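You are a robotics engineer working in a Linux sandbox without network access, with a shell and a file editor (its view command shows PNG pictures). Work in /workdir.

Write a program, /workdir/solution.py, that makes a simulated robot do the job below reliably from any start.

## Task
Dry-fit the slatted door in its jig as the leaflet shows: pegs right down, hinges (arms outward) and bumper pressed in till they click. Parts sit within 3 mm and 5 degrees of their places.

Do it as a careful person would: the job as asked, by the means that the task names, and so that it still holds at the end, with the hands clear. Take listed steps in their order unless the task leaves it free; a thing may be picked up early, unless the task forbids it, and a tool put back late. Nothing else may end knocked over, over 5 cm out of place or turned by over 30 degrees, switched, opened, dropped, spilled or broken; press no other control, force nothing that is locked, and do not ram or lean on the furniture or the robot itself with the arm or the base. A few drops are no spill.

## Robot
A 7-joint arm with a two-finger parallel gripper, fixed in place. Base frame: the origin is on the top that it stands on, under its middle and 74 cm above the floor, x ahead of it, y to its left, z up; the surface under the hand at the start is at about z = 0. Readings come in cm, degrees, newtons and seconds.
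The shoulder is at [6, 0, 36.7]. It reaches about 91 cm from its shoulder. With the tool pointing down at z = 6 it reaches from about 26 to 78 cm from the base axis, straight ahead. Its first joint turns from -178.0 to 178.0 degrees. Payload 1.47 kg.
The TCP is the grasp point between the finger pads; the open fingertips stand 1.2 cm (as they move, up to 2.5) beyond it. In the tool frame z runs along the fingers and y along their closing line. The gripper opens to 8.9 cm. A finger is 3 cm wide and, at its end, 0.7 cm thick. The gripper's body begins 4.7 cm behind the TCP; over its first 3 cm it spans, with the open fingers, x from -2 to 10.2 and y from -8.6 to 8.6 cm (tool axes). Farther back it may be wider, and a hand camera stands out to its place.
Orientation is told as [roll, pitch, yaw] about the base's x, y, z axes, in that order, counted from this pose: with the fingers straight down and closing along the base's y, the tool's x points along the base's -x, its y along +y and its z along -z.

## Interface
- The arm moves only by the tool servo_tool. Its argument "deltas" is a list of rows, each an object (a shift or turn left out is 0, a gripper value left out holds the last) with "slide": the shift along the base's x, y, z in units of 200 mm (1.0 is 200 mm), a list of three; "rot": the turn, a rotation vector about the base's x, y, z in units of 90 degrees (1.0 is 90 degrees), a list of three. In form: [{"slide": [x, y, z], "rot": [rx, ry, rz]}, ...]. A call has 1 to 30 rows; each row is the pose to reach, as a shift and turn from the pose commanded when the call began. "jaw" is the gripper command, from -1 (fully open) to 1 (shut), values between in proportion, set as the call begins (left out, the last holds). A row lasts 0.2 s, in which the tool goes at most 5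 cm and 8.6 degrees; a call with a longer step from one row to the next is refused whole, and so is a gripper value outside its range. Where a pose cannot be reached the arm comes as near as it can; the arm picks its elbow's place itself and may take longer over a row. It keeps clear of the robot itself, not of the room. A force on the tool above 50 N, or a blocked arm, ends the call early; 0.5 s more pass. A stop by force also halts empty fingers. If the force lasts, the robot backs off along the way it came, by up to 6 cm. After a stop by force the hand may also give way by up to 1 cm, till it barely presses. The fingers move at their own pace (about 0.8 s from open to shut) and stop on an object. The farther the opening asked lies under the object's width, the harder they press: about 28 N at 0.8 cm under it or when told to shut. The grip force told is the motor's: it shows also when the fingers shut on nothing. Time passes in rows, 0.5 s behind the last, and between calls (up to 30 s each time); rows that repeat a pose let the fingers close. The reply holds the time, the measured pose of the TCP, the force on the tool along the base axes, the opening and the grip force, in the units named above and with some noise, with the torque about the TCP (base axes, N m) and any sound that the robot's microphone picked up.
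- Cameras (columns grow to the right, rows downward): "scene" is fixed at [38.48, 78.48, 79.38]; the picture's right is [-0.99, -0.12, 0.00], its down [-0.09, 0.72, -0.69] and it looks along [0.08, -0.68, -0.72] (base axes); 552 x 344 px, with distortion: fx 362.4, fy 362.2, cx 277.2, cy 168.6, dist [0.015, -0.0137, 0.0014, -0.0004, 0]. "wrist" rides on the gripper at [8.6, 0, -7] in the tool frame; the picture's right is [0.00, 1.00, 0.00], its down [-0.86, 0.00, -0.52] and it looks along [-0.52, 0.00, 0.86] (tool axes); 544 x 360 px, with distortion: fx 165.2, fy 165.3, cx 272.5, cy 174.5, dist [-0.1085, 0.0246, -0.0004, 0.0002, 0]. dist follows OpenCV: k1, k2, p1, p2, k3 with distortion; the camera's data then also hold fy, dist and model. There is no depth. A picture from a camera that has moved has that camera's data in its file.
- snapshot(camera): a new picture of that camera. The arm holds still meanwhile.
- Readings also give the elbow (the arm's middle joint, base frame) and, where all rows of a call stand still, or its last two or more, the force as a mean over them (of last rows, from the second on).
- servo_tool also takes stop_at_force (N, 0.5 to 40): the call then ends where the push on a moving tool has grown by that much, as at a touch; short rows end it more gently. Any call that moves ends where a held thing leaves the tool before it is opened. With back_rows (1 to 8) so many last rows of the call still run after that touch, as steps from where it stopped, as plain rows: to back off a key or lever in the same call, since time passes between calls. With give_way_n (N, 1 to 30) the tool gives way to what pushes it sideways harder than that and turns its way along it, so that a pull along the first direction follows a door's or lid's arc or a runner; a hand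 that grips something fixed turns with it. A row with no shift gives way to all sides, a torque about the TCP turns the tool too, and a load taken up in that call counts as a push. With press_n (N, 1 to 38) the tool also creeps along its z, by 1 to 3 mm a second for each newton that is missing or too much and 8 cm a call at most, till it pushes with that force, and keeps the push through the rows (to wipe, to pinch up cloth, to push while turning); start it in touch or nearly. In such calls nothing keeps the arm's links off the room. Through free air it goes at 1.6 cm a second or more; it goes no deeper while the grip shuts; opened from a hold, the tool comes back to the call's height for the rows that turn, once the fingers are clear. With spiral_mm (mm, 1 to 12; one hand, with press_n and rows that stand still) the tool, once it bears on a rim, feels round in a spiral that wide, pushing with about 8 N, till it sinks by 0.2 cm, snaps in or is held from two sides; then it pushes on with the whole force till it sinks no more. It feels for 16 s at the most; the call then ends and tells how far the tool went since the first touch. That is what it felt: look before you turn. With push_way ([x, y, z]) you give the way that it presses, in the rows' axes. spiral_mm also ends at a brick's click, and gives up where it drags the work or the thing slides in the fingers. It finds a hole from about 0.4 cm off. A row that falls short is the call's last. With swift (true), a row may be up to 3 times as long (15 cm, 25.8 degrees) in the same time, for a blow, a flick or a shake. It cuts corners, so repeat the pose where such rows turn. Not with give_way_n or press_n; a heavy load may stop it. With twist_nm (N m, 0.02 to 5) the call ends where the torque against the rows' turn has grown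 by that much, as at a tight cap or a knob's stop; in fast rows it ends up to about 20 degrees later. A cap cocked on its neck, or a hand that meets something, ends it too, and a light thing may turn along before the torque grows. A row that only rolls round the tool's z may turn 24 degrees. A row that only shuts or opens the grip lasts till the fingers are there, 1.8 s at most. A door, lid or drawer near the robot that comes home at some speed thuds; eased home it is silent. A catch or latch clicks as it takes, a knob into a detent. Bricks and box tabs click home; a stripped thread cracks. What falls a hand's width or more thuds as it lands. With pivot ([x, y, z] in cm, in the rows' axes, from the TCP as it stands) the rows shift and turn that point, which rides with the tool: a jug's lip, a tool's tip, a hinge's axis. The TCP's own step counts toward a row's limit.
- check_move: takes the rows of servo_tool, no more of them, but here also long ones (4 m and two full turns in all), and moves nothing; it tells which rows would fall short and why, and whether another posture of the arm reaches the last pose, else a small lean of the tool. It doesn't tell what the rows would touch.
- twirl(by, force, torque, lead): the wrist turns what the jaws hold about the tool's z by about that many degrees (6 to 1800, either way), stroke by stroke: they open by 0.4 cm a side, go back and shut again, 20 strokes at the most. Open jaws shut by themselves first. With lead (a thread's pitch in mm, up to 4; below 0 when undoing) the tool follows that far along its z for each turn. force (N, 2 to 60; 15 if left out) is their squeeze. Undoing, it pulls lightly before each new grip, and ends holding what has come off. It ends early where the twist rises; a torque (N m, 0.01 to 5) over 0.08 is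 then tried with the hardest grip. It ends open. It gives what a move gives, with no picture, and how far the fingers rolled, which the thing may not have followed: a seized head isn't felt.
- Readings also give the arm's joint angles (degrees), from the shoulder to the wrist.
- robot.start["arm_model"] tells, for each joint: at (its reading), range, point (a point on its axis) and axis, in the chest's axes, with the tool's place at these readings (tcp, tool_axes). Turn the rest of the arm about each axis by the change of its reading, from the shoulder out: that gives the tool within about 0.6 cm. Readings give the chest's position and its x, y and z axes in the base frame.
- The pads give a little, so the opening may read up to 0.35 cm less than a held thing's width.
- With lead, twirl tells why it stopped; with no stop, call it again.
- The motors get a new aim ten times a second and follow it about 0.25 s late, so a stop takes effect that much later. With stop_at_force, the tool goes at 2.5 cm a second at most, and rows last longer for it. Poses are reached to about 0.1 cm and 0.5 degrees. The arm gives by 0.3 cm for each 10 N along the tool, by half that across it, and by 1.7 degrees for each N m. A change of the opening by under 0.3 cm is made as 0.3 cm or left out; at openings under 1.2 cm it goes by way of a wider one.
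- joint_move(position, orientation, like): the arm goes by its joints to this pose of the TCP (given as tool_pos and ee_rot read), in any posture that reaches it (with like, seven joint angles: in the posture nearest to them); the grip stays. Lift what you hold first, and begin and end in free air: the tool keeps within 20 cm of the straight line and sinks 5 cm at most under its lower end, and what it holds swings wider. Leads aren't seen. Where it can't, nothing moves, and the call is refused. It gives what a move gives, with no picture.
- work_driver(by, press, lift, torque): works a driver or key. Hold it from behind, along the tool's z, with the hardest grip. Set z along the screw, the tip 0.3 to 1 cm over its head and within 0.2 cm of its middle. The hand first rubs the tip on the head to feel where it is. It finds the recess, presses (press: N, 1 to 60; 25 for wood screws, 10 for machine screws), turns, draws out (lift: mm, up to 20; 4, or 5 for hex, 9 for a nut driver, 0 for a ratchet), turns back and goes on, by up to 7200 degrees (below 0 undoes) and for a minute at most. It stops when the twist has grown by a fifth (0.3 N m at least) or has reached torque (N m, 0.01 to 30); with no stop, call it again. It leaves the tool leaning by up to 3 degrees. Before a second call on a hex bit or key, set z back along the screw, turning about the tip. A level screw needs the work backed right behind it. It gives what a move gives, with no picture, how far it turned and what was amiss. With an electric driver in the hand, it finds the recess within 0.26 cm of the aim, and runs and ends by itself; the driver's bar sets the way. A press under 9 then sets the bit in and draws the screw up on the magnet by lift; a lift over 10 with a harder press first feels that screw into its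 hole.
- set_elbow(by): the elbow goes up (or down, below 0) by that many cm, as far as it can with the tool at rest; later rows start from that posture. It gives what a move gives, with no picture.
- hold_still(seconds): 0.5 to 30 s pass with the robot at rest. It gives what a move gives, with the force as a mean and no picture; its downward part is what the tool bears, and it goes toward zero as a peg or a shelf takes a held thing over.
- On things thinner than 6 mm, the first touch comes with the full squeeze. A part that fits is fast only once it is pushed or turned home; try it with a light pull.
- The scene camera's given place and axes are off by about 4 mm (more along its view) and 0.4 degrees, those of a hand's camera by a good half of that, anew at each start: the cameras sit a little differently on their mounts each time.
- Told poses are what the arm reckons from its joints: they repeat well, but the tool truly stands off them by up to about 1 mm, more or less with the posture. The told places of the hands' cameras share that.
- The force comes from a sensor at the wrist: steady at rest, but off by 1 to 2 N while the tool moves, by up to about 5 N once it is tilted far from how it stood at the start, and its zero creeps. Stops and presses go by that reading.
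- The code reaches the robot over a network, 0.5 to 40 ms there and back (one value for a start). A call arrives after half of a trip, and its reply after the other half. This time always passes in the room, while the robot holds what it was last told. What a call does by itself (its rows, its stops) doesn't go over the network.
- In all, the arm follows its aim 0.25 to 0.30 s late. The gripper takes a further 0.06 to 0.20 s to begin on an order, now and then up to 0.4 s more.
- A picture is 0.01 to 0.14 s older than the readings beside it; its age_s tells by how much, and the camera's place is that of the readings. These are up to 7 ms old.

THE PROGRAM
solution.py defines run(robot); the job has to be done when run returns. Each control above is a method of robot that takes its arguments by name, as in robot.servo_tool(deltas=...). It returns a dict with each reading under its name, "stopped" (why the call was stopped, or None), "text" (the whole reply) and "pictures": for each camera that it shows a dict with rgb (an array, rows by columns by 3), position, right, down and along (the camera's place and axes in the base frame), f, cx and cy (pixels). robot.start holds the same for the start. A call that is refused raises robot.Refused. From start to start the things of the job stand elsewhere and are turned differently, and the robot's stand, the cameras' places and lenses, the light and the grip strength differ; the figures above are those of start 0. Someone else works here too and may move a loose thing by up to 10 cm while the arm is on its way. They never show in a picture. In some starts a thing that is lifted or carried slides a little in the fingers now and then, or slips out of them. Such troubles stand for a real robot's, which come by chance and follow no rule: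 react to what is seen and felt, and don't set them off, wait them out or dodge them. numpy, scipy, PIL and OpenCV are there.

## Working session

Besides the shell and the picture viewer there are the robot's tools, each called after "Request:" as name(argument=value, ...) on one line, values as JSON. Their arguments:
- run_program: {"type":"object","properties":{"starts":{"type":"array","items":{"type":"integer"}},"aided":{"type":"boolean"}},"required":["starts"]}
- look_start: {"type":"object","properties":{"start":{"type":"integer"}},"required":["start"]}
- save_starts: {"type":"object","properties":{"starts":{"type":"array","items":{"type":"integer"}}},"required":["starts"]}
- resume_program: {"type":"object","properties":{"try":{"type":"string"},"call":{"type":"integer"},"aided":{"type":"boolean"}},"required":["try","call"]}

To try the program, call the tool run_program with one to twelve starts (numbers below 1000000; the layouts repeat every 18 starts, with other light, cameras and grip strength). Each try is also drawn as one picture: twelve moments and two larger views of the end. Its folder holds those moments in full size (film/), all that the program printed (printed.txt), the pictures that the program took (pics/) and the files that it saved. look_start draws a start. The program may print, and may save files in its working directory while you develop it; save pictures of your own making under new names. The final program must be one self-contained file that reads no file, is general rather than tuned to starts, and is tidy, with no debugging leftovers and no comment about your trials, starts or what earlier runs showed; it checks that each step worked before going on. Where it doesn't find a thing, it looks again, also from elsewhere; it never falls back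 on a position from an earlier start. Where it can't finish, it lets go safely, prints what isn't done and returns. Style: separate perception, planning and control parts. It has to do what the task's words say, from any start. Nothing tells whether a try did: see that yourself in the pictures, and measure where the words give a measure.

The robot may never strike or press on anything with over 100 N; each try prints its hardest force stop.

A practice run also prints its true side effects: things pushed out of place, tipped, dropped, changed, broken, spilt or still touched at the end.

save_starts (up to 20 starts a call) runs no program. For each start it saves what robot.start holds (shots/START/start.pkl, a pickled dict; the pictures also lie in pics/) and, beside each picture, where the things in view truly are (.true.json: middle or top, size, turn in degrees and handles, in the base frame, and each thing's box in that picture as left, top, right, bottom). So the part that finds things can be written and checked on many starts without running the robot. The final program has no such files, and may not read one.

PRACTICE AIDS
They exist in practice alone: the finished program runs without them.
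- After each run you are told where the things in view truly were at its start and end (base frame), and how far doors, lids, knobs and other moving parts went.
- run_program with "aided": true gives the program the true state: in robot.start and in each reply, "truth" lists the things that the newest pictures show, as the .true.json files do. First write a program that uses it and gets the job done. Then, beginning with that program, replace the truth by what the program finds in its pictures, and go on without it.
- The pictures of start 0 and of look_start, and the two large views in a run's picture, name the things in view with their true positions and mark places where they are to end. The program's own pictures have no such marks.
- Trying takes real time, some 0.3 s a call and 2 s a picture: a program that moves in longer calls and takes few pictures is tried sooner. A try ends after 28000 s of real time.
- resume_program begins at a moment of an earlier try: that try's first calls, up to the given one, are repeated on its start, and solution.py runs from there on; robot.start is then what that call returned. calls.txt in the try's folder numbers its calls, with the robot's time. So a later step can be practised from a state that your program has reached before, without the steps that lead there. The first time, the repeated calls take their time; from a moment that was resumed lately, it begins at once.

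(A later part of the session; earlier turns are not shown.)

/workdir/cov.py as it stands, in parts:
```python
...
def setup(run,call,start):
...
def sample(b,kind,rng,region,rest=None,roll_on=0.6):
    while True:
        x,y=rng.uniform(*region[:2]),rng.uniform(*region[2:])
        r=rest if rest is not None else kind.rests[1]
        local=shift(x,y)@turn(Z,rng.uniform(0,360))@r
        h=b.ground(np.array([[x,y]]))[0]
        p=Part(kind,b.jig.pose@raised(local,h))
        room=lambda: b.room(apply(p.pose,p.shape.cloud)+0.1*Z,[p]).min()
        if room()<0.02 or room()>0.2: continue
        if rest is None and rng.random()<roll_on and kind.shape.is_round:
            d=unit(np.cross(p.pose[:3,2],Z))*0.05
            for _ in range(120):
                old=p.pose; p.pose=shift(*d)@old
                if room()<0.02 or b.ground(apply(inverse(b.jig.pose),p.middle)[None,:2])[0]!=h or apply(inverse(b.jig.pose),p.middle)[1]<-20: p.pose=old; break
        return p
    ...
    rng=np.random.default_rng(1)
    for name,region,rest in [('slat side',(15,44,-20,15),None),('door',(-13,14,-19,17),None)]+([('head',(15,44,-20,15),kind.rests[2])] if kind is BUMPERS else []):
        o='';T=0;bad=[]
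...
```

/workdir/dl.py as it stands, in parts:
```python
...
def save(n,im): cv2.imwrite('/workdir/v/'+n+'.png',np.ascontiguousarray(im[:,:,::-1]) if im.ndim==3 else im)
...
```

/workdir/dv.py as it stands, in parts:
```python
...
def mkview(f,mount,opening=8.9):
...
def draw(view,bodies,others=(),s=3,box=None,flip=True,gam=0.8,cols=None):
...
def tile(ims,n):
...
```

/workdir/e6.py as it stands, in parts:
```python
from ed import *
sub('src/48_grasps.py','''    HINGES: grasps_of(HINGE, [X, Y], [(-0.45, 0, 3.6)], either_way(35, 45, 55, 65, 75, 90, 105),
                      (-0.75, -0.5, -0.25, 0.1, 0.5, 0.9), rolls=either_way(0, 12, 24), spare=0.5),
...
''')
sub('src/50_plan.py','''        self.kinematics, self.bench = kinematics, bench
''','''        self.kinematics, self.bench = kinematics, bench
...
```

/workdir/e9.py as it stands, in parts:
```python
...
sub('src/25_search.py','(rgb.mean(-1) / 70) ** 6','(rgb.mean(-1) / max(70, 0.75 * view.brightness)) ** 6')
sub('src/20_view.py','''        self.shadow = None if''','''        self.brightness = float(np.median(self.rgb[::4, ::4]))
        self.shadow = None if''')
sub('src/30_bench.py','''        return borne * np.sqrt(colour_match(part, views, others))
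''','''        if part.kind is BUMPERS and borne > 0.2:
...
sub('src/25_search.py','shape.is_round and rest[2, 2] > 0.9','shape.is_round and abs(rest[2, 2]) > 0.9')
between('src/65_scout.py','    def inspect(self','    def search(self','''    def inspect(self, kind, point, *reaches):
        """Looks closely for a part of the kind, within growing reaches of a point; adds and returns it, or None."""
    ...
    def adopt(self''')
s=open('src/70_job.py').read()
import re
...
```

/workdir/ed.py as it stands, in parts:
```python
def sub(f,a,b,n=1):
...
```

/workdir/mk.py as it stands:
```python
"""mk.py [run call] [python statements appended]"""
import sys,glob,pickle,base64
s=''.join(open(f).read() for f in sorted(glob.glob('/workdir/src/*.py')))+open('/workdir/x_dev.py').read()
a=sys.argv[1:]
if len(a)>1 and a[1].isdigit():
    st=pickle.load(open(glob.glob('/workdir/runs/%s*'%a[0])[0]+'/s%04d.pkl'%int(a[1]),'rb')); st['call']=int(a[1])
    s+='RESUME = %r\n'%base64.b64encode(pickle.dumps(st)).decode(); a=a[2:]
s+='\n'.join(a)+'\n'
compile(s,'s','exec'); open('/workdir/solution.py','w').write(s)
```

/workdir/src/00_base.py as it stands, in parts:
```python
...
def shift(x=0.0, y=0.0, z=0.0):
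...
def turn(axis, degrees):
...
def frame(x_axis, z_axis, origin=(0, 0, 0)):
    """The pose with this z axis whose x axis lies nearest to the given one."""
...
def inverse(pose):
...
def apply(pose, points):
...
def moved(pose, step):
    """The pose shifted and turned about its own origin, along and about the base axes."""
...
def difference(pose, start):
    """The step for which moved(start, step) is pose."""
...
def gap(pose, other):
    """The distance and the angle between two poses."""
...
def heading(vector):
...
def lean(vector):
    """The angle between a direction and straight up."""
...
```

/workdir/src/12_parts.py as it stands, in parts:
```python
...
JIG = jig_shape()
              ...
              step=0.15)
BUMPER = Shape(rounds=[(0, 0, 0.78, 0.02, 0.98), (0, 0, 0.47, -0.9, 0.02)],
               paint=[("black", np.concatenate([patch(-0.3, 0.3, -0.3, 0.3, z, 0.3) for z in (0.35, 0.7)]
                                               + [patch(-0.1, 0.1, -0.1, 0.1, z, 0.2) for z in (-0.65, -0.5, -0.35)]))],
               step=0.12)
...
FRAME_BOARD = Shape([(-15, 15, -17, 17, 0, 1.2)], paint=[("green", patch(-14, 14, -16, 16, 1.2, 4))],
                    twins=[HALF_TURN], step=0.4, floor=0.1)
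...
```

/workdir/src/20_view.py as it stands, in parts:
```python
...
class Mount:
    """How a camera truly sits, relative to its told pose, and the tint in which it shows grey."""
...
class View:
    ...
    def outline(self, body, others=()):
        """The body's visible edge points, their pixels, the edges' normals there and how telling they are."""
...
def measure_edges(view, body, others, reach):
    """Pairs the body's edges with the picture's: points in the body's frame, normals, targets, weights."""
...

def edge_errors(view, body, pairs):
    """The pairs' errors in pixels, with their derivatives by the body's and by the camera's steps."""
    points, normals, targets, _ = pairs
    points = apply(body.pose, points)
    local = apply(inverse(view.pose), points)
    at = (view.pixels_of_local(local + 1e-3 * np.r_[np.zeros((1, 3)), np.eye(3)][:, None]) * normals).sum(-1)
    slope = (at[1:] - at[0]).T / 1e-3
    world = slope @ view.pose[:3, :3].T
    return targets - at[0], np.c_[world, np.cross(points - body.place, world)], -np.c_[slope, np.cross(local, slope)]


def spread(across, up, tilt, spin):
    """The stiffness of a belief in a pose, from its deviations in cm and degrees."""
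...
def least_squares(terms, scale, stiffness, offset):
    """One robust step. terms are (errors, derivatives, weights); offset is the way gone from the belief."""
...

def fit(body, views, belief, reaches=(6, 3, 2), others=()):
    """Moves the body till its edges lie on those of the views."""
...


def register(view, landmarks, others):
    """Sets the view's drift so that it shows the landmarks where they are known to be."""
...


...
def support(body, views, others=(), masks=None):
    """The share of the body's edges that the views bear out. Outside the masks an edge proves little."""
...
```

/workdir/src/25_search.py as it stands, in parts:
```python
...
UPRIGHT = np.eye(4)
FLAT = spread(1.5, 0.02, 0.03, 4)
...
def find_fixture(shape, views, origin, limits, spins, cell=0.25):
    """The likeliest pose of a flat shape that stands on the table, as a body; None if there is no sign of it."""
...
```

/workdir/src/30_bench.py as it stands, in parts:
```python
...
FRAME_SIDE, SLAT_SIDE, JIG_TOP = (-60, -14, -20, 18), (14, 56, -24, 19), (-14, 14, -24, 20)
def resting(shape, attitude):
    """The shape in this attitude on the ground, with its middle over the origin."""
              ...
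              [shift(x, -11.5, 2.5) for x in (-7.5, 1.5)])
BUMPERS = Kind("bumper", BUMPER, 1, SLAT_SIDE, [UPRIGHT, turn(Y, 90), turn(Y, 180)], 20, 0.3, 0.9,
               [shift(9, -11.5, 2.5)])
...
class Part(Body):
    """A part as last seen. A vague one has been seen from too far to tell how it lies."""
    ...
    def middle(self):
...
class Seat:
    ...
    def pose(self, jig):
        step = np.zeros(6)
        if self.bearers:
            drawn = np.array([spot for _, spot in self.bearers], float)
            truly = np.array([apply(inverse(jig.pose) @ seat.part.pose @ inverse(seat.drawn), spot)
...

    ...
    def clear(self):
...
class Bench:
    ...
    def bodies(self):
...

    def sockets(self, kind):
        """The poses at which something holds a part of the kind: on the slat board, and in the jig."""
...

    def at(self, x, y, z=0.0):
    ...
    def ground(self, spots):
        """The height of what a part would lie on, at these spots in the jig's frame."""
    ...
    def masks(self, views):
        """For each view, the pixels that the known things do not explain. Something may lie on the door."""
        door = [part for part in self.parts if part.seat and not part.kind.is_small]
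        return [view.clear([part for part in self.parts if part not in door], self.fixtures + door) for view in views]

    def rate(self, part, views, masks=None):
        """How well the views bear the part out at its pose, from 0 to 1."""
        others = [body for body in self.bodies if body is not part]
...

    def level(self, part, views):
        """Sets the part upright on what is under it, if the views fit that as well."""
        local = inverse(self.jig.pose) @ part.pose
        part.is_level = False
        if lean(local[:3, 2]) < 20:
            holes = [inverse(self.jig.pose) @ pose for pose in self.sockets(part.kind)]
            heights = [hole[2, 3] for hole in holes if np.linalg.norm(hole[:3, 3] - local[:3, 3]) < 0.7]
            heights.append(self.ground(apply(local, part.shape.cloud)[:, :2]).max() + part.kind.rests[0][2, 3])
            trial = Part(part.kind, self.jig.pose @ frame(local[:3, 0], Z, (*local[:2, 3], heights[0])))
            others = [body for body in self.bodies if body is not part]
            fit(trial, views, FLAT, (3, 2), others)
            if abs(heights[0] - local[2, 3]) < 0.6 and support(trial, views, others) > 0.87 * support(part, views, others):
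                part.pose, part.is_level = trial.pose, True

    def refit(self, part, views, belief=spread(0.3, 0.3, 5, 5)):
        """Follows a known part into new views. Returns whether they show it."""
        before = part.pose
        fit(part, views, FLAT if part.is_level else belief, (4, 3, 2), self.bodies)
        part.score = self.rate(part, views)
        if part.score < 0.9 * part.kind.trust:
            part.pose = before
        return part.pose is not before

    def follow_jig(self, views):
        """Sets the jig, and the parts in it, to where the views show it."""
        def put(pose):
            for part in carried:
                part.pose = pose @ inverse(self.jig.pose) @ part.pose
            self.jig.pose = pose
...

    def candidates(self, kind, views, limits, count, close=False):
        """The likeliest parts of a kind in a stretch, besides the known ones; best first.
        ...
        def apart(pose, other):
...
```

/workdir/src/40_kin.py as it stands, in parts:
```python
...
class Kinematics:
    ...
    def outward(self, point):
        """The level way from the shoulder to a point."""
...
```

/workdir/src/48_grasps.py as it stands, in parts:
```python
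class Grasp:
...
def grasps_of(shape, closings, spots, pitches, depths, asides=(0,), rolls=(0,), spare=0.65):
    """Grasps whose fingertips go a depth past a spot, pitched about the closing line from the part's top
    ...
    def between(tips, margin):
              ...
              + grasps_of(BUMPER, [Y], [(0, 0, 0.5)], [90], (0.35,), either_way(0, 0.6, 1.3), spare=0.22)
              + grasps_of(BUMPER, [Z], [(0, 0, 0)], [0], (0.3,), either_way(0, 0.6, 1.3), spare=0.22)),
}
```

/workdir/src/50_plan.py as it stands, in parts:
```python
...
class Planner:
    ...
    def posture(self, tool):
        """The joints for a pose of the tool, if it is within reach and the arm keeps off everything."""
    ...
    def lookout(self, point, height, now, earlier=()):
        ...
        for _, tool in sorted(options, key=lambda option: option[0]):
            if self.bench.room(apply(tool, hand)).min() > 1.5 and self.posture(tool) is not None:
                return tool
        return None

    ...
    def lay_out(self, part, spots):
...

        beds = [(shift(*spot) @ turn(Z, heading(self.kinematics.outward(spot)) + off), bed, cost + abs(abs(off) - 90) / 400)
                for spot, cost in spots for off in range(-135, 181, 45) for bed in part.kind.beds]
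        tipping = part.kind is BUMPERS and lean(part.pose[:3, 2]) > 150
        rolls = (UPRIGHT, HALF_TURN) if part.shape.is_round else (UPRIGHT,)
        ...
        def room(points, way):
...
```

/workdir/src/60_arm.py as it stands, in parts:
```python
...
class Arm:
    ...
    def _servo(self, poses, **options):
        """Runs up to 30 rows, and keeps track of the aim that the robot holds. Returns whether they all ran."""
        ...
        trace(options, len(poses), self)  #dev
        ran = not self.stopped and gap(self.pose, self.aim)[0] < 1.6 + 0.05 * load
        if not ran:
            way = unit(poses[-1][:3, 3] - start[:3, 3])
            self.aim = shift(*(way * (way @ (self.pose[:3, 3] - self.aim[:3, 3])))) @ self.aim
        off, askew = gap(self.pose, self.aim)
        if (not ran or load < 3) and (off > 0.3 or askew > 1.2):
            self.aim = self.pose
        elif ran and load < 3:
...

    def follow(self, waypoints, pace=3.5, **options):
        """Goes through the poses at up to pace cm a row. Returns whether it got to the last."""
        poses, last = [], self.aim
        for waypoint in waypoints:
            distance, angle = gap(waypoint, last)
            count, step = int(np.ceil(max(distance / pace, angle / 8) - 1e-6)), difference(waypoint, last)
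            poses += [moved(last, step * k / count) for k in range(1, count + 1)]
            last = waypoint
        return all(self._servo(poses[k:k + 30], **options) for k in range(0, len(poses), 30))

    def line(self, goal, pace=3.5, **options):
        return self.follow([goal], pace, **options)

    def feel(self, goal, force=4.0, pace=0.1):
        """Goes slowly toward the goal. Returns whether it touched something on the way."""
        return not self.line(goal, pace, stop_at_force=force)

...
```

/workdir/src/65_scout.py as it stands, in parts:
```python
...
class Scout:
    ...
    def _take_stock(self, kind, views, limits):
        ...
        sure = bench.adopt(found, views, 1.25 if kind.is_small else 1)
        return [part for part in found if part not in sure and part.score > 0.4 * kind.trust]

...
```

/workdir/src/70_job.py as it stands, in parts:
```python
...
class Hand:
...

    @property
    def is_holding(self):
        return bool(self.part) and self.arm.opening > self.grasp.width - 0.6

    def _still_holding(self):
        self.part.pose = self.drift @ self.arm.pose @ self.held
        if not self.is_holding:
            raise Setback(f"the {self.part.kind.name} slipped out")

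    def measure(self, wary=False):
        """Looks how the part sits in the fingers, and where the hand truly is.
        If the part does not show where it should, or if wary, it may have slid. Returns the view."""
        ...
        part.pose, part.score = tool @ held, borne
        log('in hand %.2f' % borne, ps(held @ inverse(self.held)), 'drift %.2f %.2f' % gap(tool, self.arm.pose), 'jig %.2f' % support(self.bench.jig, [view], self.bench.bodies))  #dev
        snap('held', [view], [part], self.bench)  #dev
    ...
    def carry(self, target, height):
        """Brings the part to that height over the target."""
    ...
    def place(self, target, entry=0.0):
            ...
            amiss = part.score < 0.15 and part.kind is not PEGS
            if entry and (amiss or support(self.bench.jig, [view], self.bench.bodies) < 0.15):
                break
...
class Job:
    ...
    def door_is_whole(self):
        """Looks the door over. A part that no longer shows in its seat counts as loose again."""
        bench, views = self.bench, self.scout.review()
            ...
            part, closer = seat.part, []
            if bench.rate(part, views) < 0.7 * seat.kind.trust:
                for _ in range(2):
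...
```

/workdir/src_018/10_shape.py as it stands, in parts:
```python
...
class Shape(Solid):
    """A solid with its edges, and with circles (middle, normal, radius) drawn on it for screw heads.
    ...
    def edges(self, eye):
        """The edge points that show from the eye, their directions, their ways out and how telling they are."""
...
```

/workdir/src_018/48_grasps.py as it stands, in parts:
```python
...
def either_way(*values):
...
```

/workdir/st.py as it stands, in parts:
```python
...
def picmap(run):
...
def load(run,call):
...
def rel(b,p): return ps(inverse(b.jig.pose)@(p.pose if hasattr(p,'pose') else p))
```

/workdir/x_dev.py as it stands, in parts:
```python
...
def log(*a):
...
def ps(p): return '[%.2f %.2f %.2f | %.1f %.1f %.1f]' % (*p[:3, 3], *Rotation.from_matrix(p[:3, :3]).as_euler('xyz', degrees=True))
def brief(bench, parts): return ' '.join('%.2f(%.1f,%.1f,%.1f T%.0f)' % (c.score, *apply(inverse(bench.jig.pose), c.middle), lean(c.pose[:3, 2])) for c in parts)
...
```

```bash
cd /workdir && grep -E "^(1[12][0-9]|13[0-3]) " runs/027_start43/log.txt | cut -c1-130; grep -E "^(41[7-9]|4[23][0-9]|44[01]) " runs/027_start40/log.txt | grep -v push | cut -c1-130; grep review runs/027_start40/log.txt | tail -4 | cut -c1-130; grep -E "^4(49|5[0-6]) " runs/027_start59/trace.txt | cut -c1-250; tail -3 runs/027_start59/log.txt | cut -c1-200
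```

```text
115 review [0.59] [-0.13 -0.05 0.00 | 0.0 -0.0 0.1] 0.14
115 MOVE peg 1.19 [20.12 -4.59 5.84 | -180.0 -0.0 180.0]
118 last look peg 0.40 moved 0.16 0.0
121 gripped 0.96 of 0.94 [ 0.1  -0.09  0.28] off 0.06 0.36
125 in hand 0.26 [-0.01 -0.00 -0.00 | 0.0 0.0 -0.0] drift 0.13 0.08 jig 0.68
127   lowered True [-0.01 0.05 1.88 | 0.3 -0.2 0.2] [ 0.  -0.1  1.3] [-0.04, -0.04, 0.0]
128   spiral 1.50 [-1.57 -0.17  7.97] None
130   slid? 0.21 0.58 [-0.01 -0.03 0.04 | 0.1 12.0 -0.0]
130 in hand 0.58 [-0.01 -0.03 0.04 | 0.1 12.0 -0.0] drift 0.11 0.07 jig 0.63
133   lowered True [0.28 -0.09 1.55 | 0.2 -0.4 -0.1] [ 0.  -0.4  0.3] [0.05, -0.02, -0.01]
420 last look hinge 0.46 moved 0.10 0.2
423 gripped 1.63 of 1.60 [-0.74 -0.01  0.12] off 0.01 0.28
427 in hand 0.47 [-0.05 -0.00 -0.01 | 0.0 0.1 0.0] drift 0.06 0.02 jig 0.15
429 in hand 0.50 [-0.00 -0.00 -0.00 | -0.0 -0.1 -0.0] drift 0.03 0.02 jig 0.47
431   lowered True [-0.01 0.04 0.02 | 0.2 0.0 -0.0] [-0.8 -0.3  0. ] [0.02, -0.16, 0.0]
441 review [0.5] [-0.05 -0.06 0.00 | -0.0 -0.0 -0.1] 0.13
441 SETBACK the hinge is not as it was seen
768 review [0.38, 0.44] [-0.39 -0.00 -0.01 | 0.0 0.0 -0.7] 0.63
913 review [0.35, 0.34] [-0.15 0.07 -0.01 | 0.0 0.0 -0.5] 0.31
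    self.scout.review()
  File "solution.py", line 1803, in review
450 30 {} [27.11 6.21 11.26 | 180.0 0.0 -87.3] [27.08, 6.22, 11.21] [-0.6 -0.5  0. ] 8.89 [ -4.7 -17.6  32.1 178.   28.6  19.1  86. ] ['stops so far: 1, the hardest at 50 N']
451 23 {} [20.39 5.41 6.76 | 180.0 0.0 150.2] [25.48, 6.33, 11.22] [-0.4 -0.3 -0.1] 8.89 [ 31.6 -20.5 -23.8 181.1 -25.4  19.6 176.3] ['out of reach, approached as far as the arm can: row 10 (row 10: joint 4, 7 at its end (1 is at the shoulder); short
452 5 {} [28.33 7.26 24.00 | -179.9 -0.1 -143.2] [28.25, 7.25, 24.04] [-0.2 -0.3  0.1] 8.89 [ 24.5 -45.5  -6.9 168.5  -6.   56.8 166. ] ['stops so far: 1, the hardest at 50 N']
454 30 {} [24.70 7.03 26.76 | 180.0 0.0 -17.4] [24.67, 7.03, 26.73] [-0.4  0.1  0.1] 8.89 [ -8.3 -64.8  27.1 168.5  25.1  75.2  14.6] ['stops so far: 1, the hardest at 50 N']
455 30 {} [23.24 6.48 26.76 | 180.0 0.0 156.4] [23.47, 6.52, 26.71] [-0.3 -0.2  0.1] 8.89 [ -4.3 -68.   23.2 170.3  21.9  76.9 175.2] ["out of reach, approached as far as the arm can: row 26 (row 26: the arm would meet the robot's body; short by 0.0 
435 DONE 14 hinge 869.1
449 stock bumper 0.13(27.7,18.1,0.6 T93) 0.13(39.5,-15.8,1.9 T79) 0.12(31.4,18.7,1.0 T180) 0.05(15.7,13.3,0.9 T86) 0.01(51.1,-22.8,0.8 T90)
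451 travel trouble False None [ 32. -20. -24. 181. -25.  20. 176.] [ 50.   3.   0. 177.  97.   0. 163.]
```

```bash
cd /workdir && python3 - <<'E'
from st import *
ims=[]
for r,c in (('027_start43',125),('027_start43',130),('027_start38',137)):
    b,V,F=load(r,c); ims.append(draw(V[0],F,b.bodies,s=4,box=(F[0].middle,45)))
pm=picmap(glob.glob('runs/027_start40')[0]); ks=[k for k in sorted(pm) if 761<k<=768]
b,V,F=load('027_start40',761)
m=V[0].mount if V else None
s=pickle.load(open('runs/027_start40/s0761.pkl','rb')); m=Mount(); m.pose,m.grey=s['mount'],s['grey']
W=[mkview(pm[k],m) for k in ks]
print(ks,[round(support(b.jig,[w],b.bodies),2) for w in W])
top=np.hstack(ims); bot=np.hstack([draw(w,b.bodies[1:],s=1) for w in W[:2]])
bot=np.vstack([bot,np.hstack([draw(W[2],b.bodies[1:],s=1)]*2)])
save('a',np.vstack([np.pad(top,((0,0),(0,1088-top.shape[1]),(0,0))),bot]))
E
tail -4 runs/027_start59/calls.txt | cut -c1-200
```

```text
[764, 766, 768] [np.float64(0.39), np.float64(0.38), np.float64(0.36)]
452 914.0 s servo_tool
453 920.5 s joint_move
454 927.4 s servo_tool
455 933.1 s servo_tool
```

View /workdir/v/a.png

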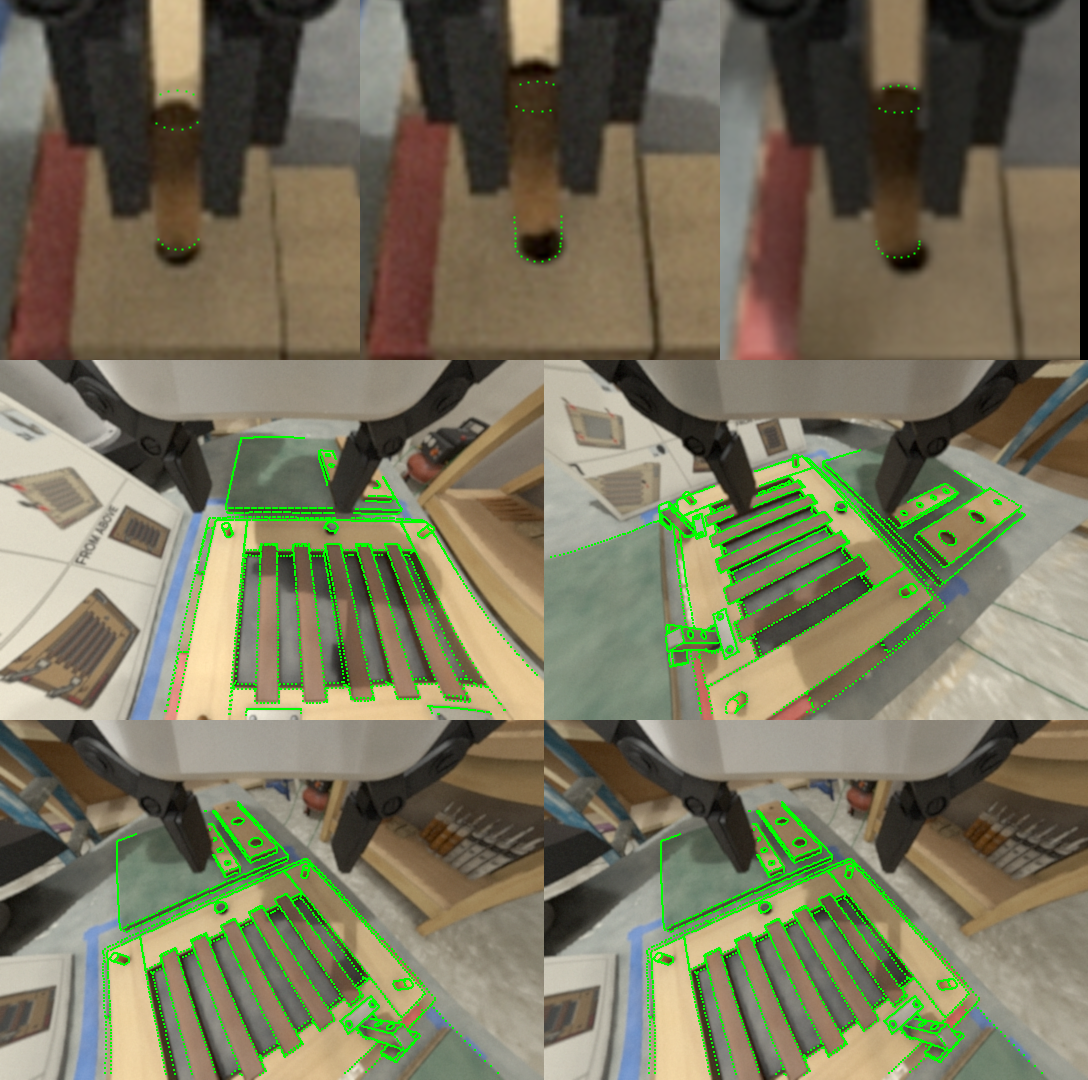

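```bash
cd /workdir && python3 - <<'E'
from ed import *
between('src/30_bench.py','''    def follow_jig(self''','''    def candidates(self''','''    def jig_support(self, views):
        """How well the views bear out the jig together with the door in it."""
        bodies = [self.jig, *self.door]
        weights = [sum(len(view.outline(body, self.bodies)[0]) for view in views) + 1e-3 for body in bodies]
        return np.average([support(body, views, self.bodies) for body in bodies], weights=weights)

    def follow_jig(self, views):
        """Sets the jig, and the parts in it, to where the views show it."""
        def put(pose):
            carry([self.jig, *(part for part in self.parts if part.seat)], pose)

        def settle(pose):
            put(pose)
            fit(self.jig, views, spread(1.5, 1e-4, 1e-4, 4), (5, 3, 2), self.bodies,
                [part for part in self.parts if part.seat])
            return self.jig_support(views), self.jig.pose

        before = self.jig.pose
        trials = [settle(before)]
        if trials[0][0] < 0.36:
            jig = find_fixture(JIG, views, before, (-12, 12, -12, 12), np.arange(-30, 31, 2))
            trials += [settle(jig.pose)] if jig else []
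        _, pose = max(trials, key=lambda trial: trial[0])
        log('review', [round(float(t[0]), 2) for t in trials], ps(inverse(self.origin) @ pose), '%.2f' % JIG.apart(pose, before))  #dev
        put(pose if JIG.apart(pose, before) > 0.18 else before)
        for view in views:
            register(view, self.landmarks, self.bodies)
        for part in self.door:
            fit(part, views, spread(0.03, 0.01, 0.02, 0.2), (3, 2), self.bodies)
        for seat in self.seats:
            if seat.part and seat.kind.is_small:
                seat.part.pose = seat.pose(self.jig)
        self.jig_in_doubt = False

''')
between('src/30_bench.py','''    @property
    def landmarks''','''    def sockets''','''    @property
    def door(self):
        """The wooden parts that are in their seats."""
        return [part for part in self.parts if part.seat and not part.kind.is_small]

    @property
    def landmarks(self):
        """What stands still and shows sharp edges."""
        return [body for body in self.fixtures if body.shape is not FRAME_BOARD] + self.door

''')
between('src/30_bench.py','''        door = [part for part in self.parts if part.seat and not part.kind.is_small]
        return [view.clear''','''
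    def rate''','''        whole = [part for part in self.parts if part not in self.door]
        return [view.clear(whole, self.fixtures + self.door) for view in views]
''')
sub('src/30_bench.py','''        if self.bearers:
''','''        if self.bearers and all(seat.part for seat, _ in self.bearers):
''')
between('src/20_view.py','''def fit(body''','''def register''','''def carry(bodies, pose):
    """Takes the first body to the pose, and the others along with it."""
    motion = pose @ inverse(bodies[0].pose)
    for rider in bodies[1:]:
        rider.pose = motion @ rider.pose
    bodies[0].pose = pose


def fit(body, views, belief, reaches=(6, 3, 2), others=(), riders=()):
    """Moves the body, with what rides on it, till the edges lie on those of the views."""
    start, bodies = body.pose, [body, *riders]
    for reach in reaches:
        found = [(view, each, measure_edges(view, each, others, reach)) for view in views for each in bodies]
        for scale in (0.6 * reach, 0.4 * reach, 0.3 * reach):
            terms = [(*edge_errors(view, each, pairs, body.place)[:2], pairs[3]) for view, each, pairs in found if pairs]
            carry(bodies, moved(body.pose, least_squares(terms, scale, belief, difference(body.pose, start))))


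''')
sub('src/20_view.py','''def edge_errors(view, body, pairs):
    """The pairs' errors in pixels, with their derivatives by the body's and by the camera's steps."""
''','''def edge_errors(view, body, pairs, pivot=None):
    """The pairs' errors in pixels, with their derivatives by the body's and by the camera's steps."""
''')
sub('src/20_view.py','''    return targets - at[0], np.c_[world, np.cross(points - body.place, world)],''','''    levers = points - (body.place if pivot is None else pivot)
    return targets - at[0], np.c_[world, np.cross(levers, world)],''')
sub('src/70_job.py','support(self.bench.jig, [view], self.bench.bodies) < 0.15','self.bench.jig_support([view]) < 0.2')
sub('src/70_job.py',"support(self.bench.jig, [view], self.bench.bodies))  #dev","self.bench.jig_support([view]))  #dev")
sub('src/70_job.py','''        """Looks the door over. A part that no longer shows in its seat counts as loose again."""''','''        """Looks the door over. A part on the pegged frame that no longer shows in its seat counts as loose again."""''')
sub('src/70_job.py','''            if bench.rate(part, views) < 0.7 * seat.kind.trust:''','''            if seat.kind.home is SLAT_SIDE and bench.rate(part, views) < 0.7 * seat.kind.trust:''')
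sub('src/60_arm.py','''        ran = not self.stopped and gap(self.pose, self.aim)[0] < 1.6 + 0.05 * load
''','''        off, askew = gap(self.pose, self.aim)
        ran = not self.stopped and off < 1.6 + 0.05 * load and askew < 6
''')
between('src/60_arm.py','''    def follow(self''','''    def line(self''','''    def follow(self, waypoints, pace=3.5, **options):
        """Goes through the poses at up to pace cm a row. Returns whether it got to the last."""
        waypoints = list(waypoints)
        while waypoints:
            poses, last = [], self.aim
            while waypoints and len(poses) < 30:
                (distance, angle), step = gap(waypoints[0], last), difference(waypoints[0], last)
                count = int(np.ceil(max(distance / pace, angle / 8) - 1e-6))
                poses += [moved(last, step * k / count) for k in range(1, count + 1)]
                if len(poses) <= 30:
                    last = waypoints.pop(0)
            if poses and not self._servo(poses[:30], **options):
                return False
        return True

''')
sub('src/50_plan.py','''            if self.bench.room(apply(tool, hand)).min() > 1.5 and self.posture(tool) is not None:
                return tool
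''','''            joints = self.posture(tool) if self.bench.room(apply(tool, hand)).min() > 1.5 else None
            if joints is not None and joints[3] < 171:
                return tool
''')
sub('src/65_scout.py','part.score > 0.4 * kind.trust]','part.score > 0.25 * kind.trust]')
sub('src/48_grasps.py','''              + grasps_of(BUMPER, [Z], [(0, 0, 0)], [0], (0.3,), either_way(0, 0.6, 1.3), spare=0.22)),''','''              + grasps_of(BUMPER, [Z], [(0, 0, 0)], [0], (0.3, -0.2), either_way(0, 0.6, 1.3), spare=0.22)
              + grasps_of(BUMPER, [Z], [(0, 0, 0.5)], [0], (-0.35,))),''')
sub('src/30_bench.py','''                part.pose, part.is_level = trial.pose, True
''','''                part.pose, part.is_level = trial.pose, True
        elif part.shape.is_round and min(abs(local[2, 2]), 1 - abs(local[2, 2])) < 0.14:
            self.bed_down(part, views)

    def bed_down(self, part, views):
        """Lays a round part squarely on what is under it, on its side or its head, if the views fit that as well."""
        local = inverse(self.jig.pose) @ part.pose
        attitude = turn(Z, heading(local[:3, 2])) @ turn(Y, 90 * round(lean(local[:3, 2]) / 90))
        x, y, z = apply(local, part.shape.middle)
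        pose = shift(x, y, self.ground(np.array([[x, y]]))[0]) @ resting(part.shape, attitude)
        trial, others = Part(part.kind, self.jig.pose @ pose), [body for body in self.bodies if body is not part]
        fit(trial, views, FLAT, (3, 2), others)
        if (abs(apply(pose, part.shape.middle)[2] - z) < 0.35
                and support(trial, views, others) > 0.85 * support(part, views, others)):
            part.pose, part.is_level = trial.pose, True
''')
E
cat > t64.py <<'E'
from cov import *
pm=picmap(glob.glob('runs/027_start40')[0])
b,V,F=load('027_start40',761); s=pickle.load(open('runs/027_start40/s0761.pkl','rb')); m=Mount(); m.pose,m.grey=s['mount'],s['grey']
for d in ((0,0,0),(0.5,0.2,1),(4,-3,8),(0,4.2,0)):
    b,V,F=load('027_start40',761); W=[mkview(pm[k],m) for k in (764,766,768)]
    carry([b.jig,*[p for p in b.parts if p.seat]],b.jig.pose@shift(*d[:2])@turn(Z,d[2])); print(d,'%.2f'%b.jig_support(W[:1]),end=' '); b.follow_jig(W)
b,V,F=load('027_start40',427); print(b.jig_support(V))
for r,cs in (('027_start40',(496,517,541,563,617,644,665)),('027_start38',(512,535,556,637)),('027_start43',(424,450,472,599))):
    for c in cs:
        b,pl=setup(r,c,{'0':4,'8':2,'3':7}[r[-1]]); _,V,F=load(r,c); p=F[0]; o=brief(b,[p]); b.level(p,V); print(r,c,o,brief(b,[p]),p.is_level,trial(b,pl,p)[0],flush=True)
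E
python3 t64.py
```

```text
(0, 0, 0) 0.53 Traceback (most recent call last):
  File "/workdir/t64.py", line 6, in <module>
    carry([b.jig,*[p for p in b.parts if p.seat]],b.jig.pose@shift(*d[:2])@turn(Z,d[2])); print(d,'%.2f'%b.jig_support(W[:1]),end=' '); b.follow_jig(W)
                                                                                                                                        ~~~~~~~~~~~~^^^
  File "src", line 1044, in follow_jig
NameError: name 'log' is not defined
```

```bash
cd /workdir && echo "def log(*a): print(*a)" >> dv.py && python3 t64.py
```

```text
(0, 0, 0) 0.53 review [0.55] [0.02 -0.01 -0.00 | -0.00 -0.00 -0.13] 0.07
(0.5, 0.2, 1) 0.19 review [0.49] [0.14 -0.00 0.00 | -0.00 -0.00 0.24] 0.72
(4, -3, 8) 0.13 review [0.13, 0.54] [-0.00 -0.01 -0.02 | -0.00 0.01 -0.15] 8.24
(0, 4.2, 0) 0.32 review [0.37] [0.05 4.17 -0.00 | -0.00 -0.00 -0.09] 0.09
0.5812360790827952
027_start40 496 0.00(39.9,-15.6,1.8 T86) 0.00(39.9,-15.6,2.0 T90) True L
027_start40 517 0.00(36.6,1.7,1.9 T97) 0.00(36.7,1.7,2.0 T90) True S
027_start40 541 0.00(37.0,1.9,1.9 T93) 0.00(37.0,1.9,2.0 T90) True S
027_start40 563 0.00(37.0,1.9,1.8 T92) 0.00(37.0,1.9,2.0 T90) True S
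027_start40 617 0.00(47.7,15.2,1.0 T179) 0.00(47.7,15.2,0.9 T180) True L
027_start40 644 0.00(36.3,2.3,1.9 T78) 0.00(36.3,2.3,1.9 T78) False L
027_start40 665 0.00(37.3,2.0,1.9 T91) 0.00(37.3,2.0,2.0 T90) True S
027_start38 512 0.00(39.4,-20.9,0.8 T91) 0.00(39.4,-20.9,0.8 T90) True L
027_start38 535 0.00(36.8,2.0,2.0 T91) 0.00(36.8,2.0,2.0 T90) True S
027_start38 556 0.00(37.0,1.8,1.9 T92) 0.00(36.9,1.8,2.0 T90) True S
027_start38 637 0.00(31.6,-11.4,2.2 T90) 0.00(31.6,-11.4,2.2 T90) False L
027_start43 424 0.00(35.3,-18.4,1.0 T176) 0.00(35.3,-18.4,0.9 T180) True L
027_start43 450 0.00(-23.6,0.3,2.0 T78) 0.00(-23.6,0.3,2.0 T78) False L
027_start43 472 0.00(-23.9,-0.5,2.1 T90) 0.00(-23.9,-0.5,2.0 T90) True STraceback (most recent call last):
  File "/workdir/t64.py", line 10, in <module>
    b,pl=setup(r,c,{'0':4,'8':2,'3':7}[r[-1]]); _,V,F=load(r,c); p=F[0]; o=brief(b,[p]); b.level(p,V); print(r,c,o,brief(b,[p]),p.is_level,trial(b,pl,p)[0],flush=True)
         ~~~~~^^^^^^^^^^^^^^^^^^^^^^^^^^^^^^^^
  File "/workdir/cov.py", line 3, in setup
    b,V,F=load(run,call)
          ~~~~^^^^^^^^^^
  File "/workdir/st.py", line 21, in load
    w=View(loadpic(pm[v['call']]),m,v['tool'],v['opening']); w.drift=v['drift']; V.append(w)
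                   ~~^^^^^^^^^^^
KeyError: 594
```

```bash
cd /workdir && sed -i 's/if trials\[0\]\[0\] < 0.36:/if trials[0][0] < 0.42:/; s/1 - abs(local\[2, 2\])) < 0.14:/1 - abs(local[2, 2])) < 0.25:/' src/30_bench.py && cat > t65.py <<'E'
from cov import *
ims=[]
for r,c in (('027_start40',644),('027_start43',450)):
    b,V,F=load(r,c); p=F[0]; s0=support(p,V,b.bodies); ims+=[draw(v,[p],b.bodies,s=5,box=(p.middle,30)) for v in V]
    b.level(p,V); print(brief(b,[p]),p.is_level,s0,support(p,V,b.bodies))
save('a',tile(ims,3))
E
python3 t65.py
```

```text
0.00(36.3,2.3,1.9 T78) False 0.44713141923999666 0.44713141923999666
0.00(-23.6,0.3,2.0 T78) False 0.47494299569846127 0.47494299569846127
```

View /workdir/v/a.png

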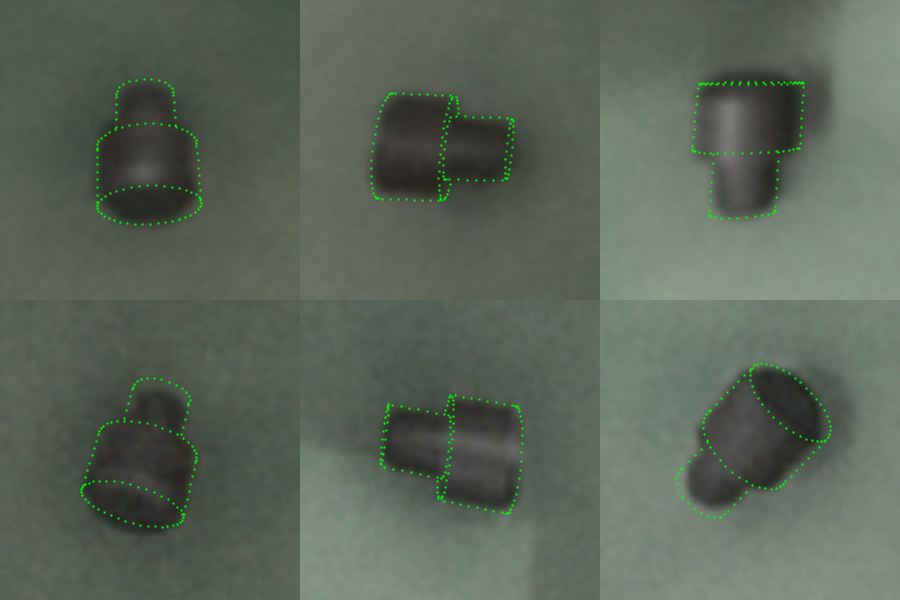

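```bash
cd /workdir && cat > t66.py <<'E'
from cov import *
for r,c in (('027_start40',644),('027_start43',450),('027_start40',712),('027_start43',521),('025_start23',523),('027_start40',496),('027_start40',517)):
    b,V,F=load(r,c); p=F[0]; local=inverse(b.jig.pose)@p.pose; x,y,z=apply(local,p.shape.middle); o=''
    for T in (56,60,64,68,72,76,80,85,90):
        q=Part(BUMPERS,b.jig.pose@shift(x,y,1.2)@resting(BUMPER,turn(Z,heading(local[:3,2]))@turn(Y,T))); fit(q,V,spread(1,0.1,0.03,8),(3,2),b.bodies)
        o+=' %d:%.2f'%(T,b.rate(q,V))
    print(r,c,o)
E
python3 t66.py
```

```text
027_start40 644  56:0.63 60:0.70 64:0.70 68:0.65 72:0.61 76:0.57 80:0.52 85:0.45 90:0.40
027_start43 450  56:0.74 60:0.80 64:0.83 68:0.75 72:0.67 76:0.60 80:0.55 85:0.43 90:0.33
027_start40 712  56:0.62 60:0.64 64:0.65 68:0.63 72:0.62 76:0.58 80:0.49 85:0.43 90:0.39Traceback (most recent call last):
  File "/workdir/t66.py", line 3, in <module>
    b,V,F=load(r,c); p=F[0]; local=inverse(b.jig.pose)@p.pose; x,y,z=apply(local,p.shape.middle); o=''
          ~~~~^^^^^
  File "/workdir/st.py", line 21, in load
    w=View(loadpic(pm[v['call']]),m,v['tool'],v['opening']); w.drift=v['drift']; V.append(w)
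                   ~~^^^^^^^^^^^
KeyError: 516
```

```bash
cd /workdir && cat > t66.py <<'E'
from cov import *
paint=BUMPER.paint
M={'old':BUMPER}
for z,r in ((-0.68,0.33),(-0.6,0.33),(-0.75,0.3)): M[z,r]=Shape(rounds=[(0,0,0.78,0.02,0.98),(0,0,0.47,z,0.02),(0,0,r,-0.9,z)],paint=paint,step=0.12)
M['thin']=Shape(rounds=[(0,0,0.78,0.02,0.98),(0,0,0.43,-0.85,0.02)],paint=paint,step=0.12)
M['short']=Shape(rounds=[(0,0,0.78,0.02,0.98),(0,0,0.45,-0.78,0.02)],paint=paint,step=0.12)
for r,c,T in (('027_start40',644,63),('027_start43',450,63),('027_start40',712,63),('027_start40',496,90),('027_start40',517,90),('027_start38',535,90),('027_start40',588,0),('027_start40',617,180),('027_start43',424,180)):
    b,V,F=load(r,c); p=F[0]; local=inverse(b.jig.pose)@p.pose; x,y,z=apply(local,p.shape.middle); o=''
    for k,sh in M.items():
        q=Part(BUMPERS,b.jig.pose@shift(x,y,b.ground(np.array([[x,y]]))[0])@resting(sh,turn(Z,heading(local[:3,2]))@turn(Y,T))); q.shape=sh; fit(q,V,spread(1,0.1,0.03,8),(3,2),b.bodies)
        o+=' %s:%.2f/%.2f'%(k,b.rate(q,V),support(q,V,b.bodies))
    print(c,T,o)
E
python3 t66.py
```

```text
644 63  old:0.71/0.58 (-0.68, 0.33):0.65/0.51 (-0.6, 0.33):0.61/0.49 (-0.75, 0.3):0.68/0.54 thin:0.69/0.56 short:0.66/0.53
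450 63  old:0.82/0.63 (-0.68, 0.33):0.81/0.59 (-0.6, 0.33):0.77/0.57 (-0.75, 0.3):0.83/0.62 thin:0.82/0.64 short:0.82/0.63
712 63  old:0.63/0.48 (-0.68, 0.33):0.62/0.45 (-0.6, 0.33):0.59/0.44 (-0.75, 0.3):0.69/0.51 thin:0.65/0.50 short:0.67/0.49
496 90  old:0.57/0.50 (-0.68, 0.33):0.54/0.44 (-0.6, 0.33):0.51/0.43 (-0.75, 0.3):0.57/0.47 thin:0.60/0.51 short:0.61/0.49
517 90  old:0.55/0.47 (-0.68, 0.33):0.50/0.41 (-0.6, 0.33):0.48/0.40 (-0.75, 0.3):0.51/0.44 thin:0.55/0.47 short:0.54/0.45
535 90  old:0.64/0.60 (-0.68, 0.33):0.57/0.52 (-0.6, 0.33):0.57/0.51 (-0.75, 0.3):0.57/0.51 thin:0.63/0.58 short:0.65/0.57
588 0  old:1.03/0.71 (-0.68, 0.33):1.02/0.71 (-0.6, 0.33):1.03/0.71 (-0.75, 0.3):1.01/0.71 thin:1.03/0.72 short:1.02/0.72
617 180  old:0.61/0.59 (-0.68, 0.33):0.64/0.58 (-0.6, 0.33):0.63/0.58 (-0.75, 0.3):0.64/0.58 thin:0.64/0.59 short:0.67/0.60
424 180  old:0.75/0.65 (-0.68, 0.33):0.84/0.68 (-0.6, 0.33):0.83/0.67 (-0.75, 0.3):0.79/0.64 thin:0.85/0.69 short:0.83/0.67
```

```bash
cd /workdir && python3 - <<'E'
from ed import *
sub('src/12_parts.py','(0, 0, 0.47, -0.9, 0.02)','(0, 0, 0.44, -0.86, 0.02)')
sub('src/30_bench.py','[UPRIGHT, turn(Y, 90), turn(Y, 180)], 20','[turn(Y, tilt) for tilt in (0, 63, 90, 180)], 20')
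between('src/30_bench.py','''    def level(self''','''    def refit(self''','''    def level(self, part, views):
        """Sets the part squarely on what is under it, upright or in another of its rests, if the views fit that as well."""
        part.pose = max((part.pose @ twin for twin in part.shape.twins), key=lambda pose: round(pose[2, 2], 3))
        local, others = inverse(self.jig.pose) @ part.pose, [body for body in self.bodies if body is not part]
        tilt, (x, y, _) = lean(local[:3, 2]), apply(local, part.shape.middle)
        floor, poses = self.ground(apply(local, part.shape.cloud)[:, :2]).max(), []
        if tilt < 20:
            holes = [inverse(self.jig.pose) @ pose for pose in self.sockets(part.kind)]
            heights = [hole[2, 3] for hole in holes if np.linalg.norm(hole[:3, 3] - local[:3, 3]) < 0.7]
            poses = [frame(local[:3, 0], Z, (*local[:2, 3], [*heights, floor + part.kind.rests[0][2, 3]][0]))]
        elif part.shape.is_round:
            poses = [shift(x, y, floor) @ turn(Z, heading(local[:3, 2])) @ rest for rest in part.kind.rests
                     if abs(lean(rest[:3, 2]) - tilt) < 17]
        best, part.is_level = 0.86 * support(part, views, others), False
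        for pose in poses:
            trial = Part(part.kind, self.jig.pose @ pose)
            if abs(trial.middle[2] - part.middle[2]) < (0.6 if tilt < 20 else 0.35):
                fit(trial, views, FLAT, (3, 2), others)
                borne = support(trial, views, others)
                if borne > best:
                    best, part.pose, part.is_level = borne, trial.pose, True

''')
sub('src/50_plan.py','''        beds = [(shift(*spot) @ turn(Z, heading(self.kinematics.outward(spot)) + off), bed, cost + abs(abs(off) - 90) / 400)
''','''        beds = [(shift(*spot) @ turn(Z, heading(self.kinematics.outward(spot)) + off), bed,
                 cost + abs(abs(off) - 90) / 400 + (lean(bed[:3, 2]) - 60) / 40)
''')
E
sed -i 's/kind.rests\[1\]$/kind.rests[-1 if kind is PEGS else rng.integers(1,3)]/; s/kind.rests\[2\])/kind.rests[3])/' cov.py
cat > t67.py <<'E'
from cov import *
for r,cs in (('027_start40',(496,517,617,644,712)),('027_start38',(512,637)),('027_start43',(424,450)),('026_start41',(450,)),('025_start31',(228,261))):
    for c in cs:
        b,pl=setup(r,c,int(r[-2:])%18); _,V,F=load(r,c); p=F[0]; o=brief(b,[p]); b.level(p,V); h,m,t=trial(b,pl,p)
        print(r,c,o,brief(b,[p]),p.is_level,h,m and (rel(b,m.stance@m.grasp.entry),brief(b,[Part(p.kind,m.target)]),'tilt %.0f'%lean(-(m.target@inverse(m.grasp.held))[:3,2])),'%.0fs'%t,flush=True)
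E
python3 t67.py & python3 cov.py 026_start41 450 5 bumper 10 > /tmp/b.txt; wait; cat /tmp/b.txt
```

```text
027_start40 496 0.00(39.9,-15.6,1.8 T86) 0.00(39.9,-15.6,2.0 T90) True L ('[39.91 -15.39 4.37 | 179.88 -30.00 -81.25]', '0.00(37.0,1.8,1.9 T63)', 'tilt 3') 3s
027_start40 517 0.00(36.7,1.7,1.8 T97) 0.00(36.7,1.7,2.0 T90) True S ('[38.74 2.37 3.90 | 180.00 -60.00 -162.47]', '0.00(37.0,1.8,2.0 T0)', 'tilt 30') 1s
027_start40 617 0.00(47.7,15.2,1.0 T179) 0.00(47.7,15.2,0.9 T180) True L ('[47.69 14.26 2.68 | -180.00 -0.00 -90.00]', '0.00(-22.9,-2.3,2.3 T118)', 'tilt 62') 3s
027_start40 644 0.00(36.3,2.3,1.9 T78) 0.00(36.3,2.2,2.0 T63) True S ('[37.30 1.63 4.60 | 179.90 37.00 -30.46]', '0.00(37.0,1.8,2.0 T0)', 'tilt 26') 1s
027_start40 712 0.00(39.8,9.4,1.9 T61) 0.00(39.8,9.4,2.0 T63) True S ('[40.64 10.23 4.60 | -179.94 37.00 44.97]', '0.00(37.0,1.8,2.0 T0)', 'tilt 26') 1s
027_start38 512 0.00(39.4,-21.0,0.8 T91) 0.00(39.4,-21.0,0.8 T90) True L ('[40.34 -21.28 3.00 | -179.86 -15.00 161.06]', '0.00(36.9,1.8,1.9 T63)', 'tilt 12') 4s
027_start38 637 0.00(31.6,-11.5,2.2 T90) 0.00(31.6,-11.5,2.2 T90) False - None 4s
027_start43 424 0.00(35.3,-18.4,1.0 T176) 0.00(35.3,-18.4,0.9 T180) True L ('[35.93 -19.04 2.69 | 180.00 -0.00 -45.00]', '0.00(-23.6,-0.6,2.4 T118)', 'tilt 62') 4s
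027_start43 450 0.00(-23.6,0.3,2.0 T78) 0.00(-23.6,0.3,2.0 T63) True S ('[-23.98 -1.07 4.11 | 179.85 2.99 -106.86]', '0.00(-23.6,-0.6,2.2 T0)', 'tilt 60') 1s
026_start41 450 0.00(39.8,-16.1,2.0 T86) 0.00(39.8,-16.1,2.0 T90) True L ('[39.76 -15.93 4.44 | -179.98 -15.00 -84.93]', '0.00(37.0,5.4,2.0 T63)', 'tilt 12') 6s
025_start31 228 0.00(-10.8,-13.3,4.4 T96) 0.00(-10.8,-13.3,4.3 T90) True S ('[-13.39 -12.80 6.21 | 179.93 30.00 169.32]', '0.00(-34.5,-9.3,3.1 T0)', 'tilt 60') 1s
025_start31 261 0.00(-44.9,-9.8,3.0 T0) 0.00(-44.9,-9.8,3.0 T0) True - None 1s
slat side SLRL-SSL-L 12.4s (29.1,14.3,2.0 h-14) (30.3,14.8,2.0 h-147)
door LSSLSLSLSS 3.5s 
head LRLLL-LLLL 7.0s (32.3,12.1,2.1 h-175)
```

```bash
cd /workdir && sed -i 's/grasps_of(BUMPER, \[Z\], \[(0, 0, 0.5)\], \[0\], (-0.35,))/grasps_of(BUMPER, [Z], [(0, 0, 0.5)], [0], (-0.35, -0.5))/' src/48_grasps.py && python3 mk.py 'MAXSET=10' 'STRESS={7:1,14:1,15:1}'
```

```text
(no output)
```

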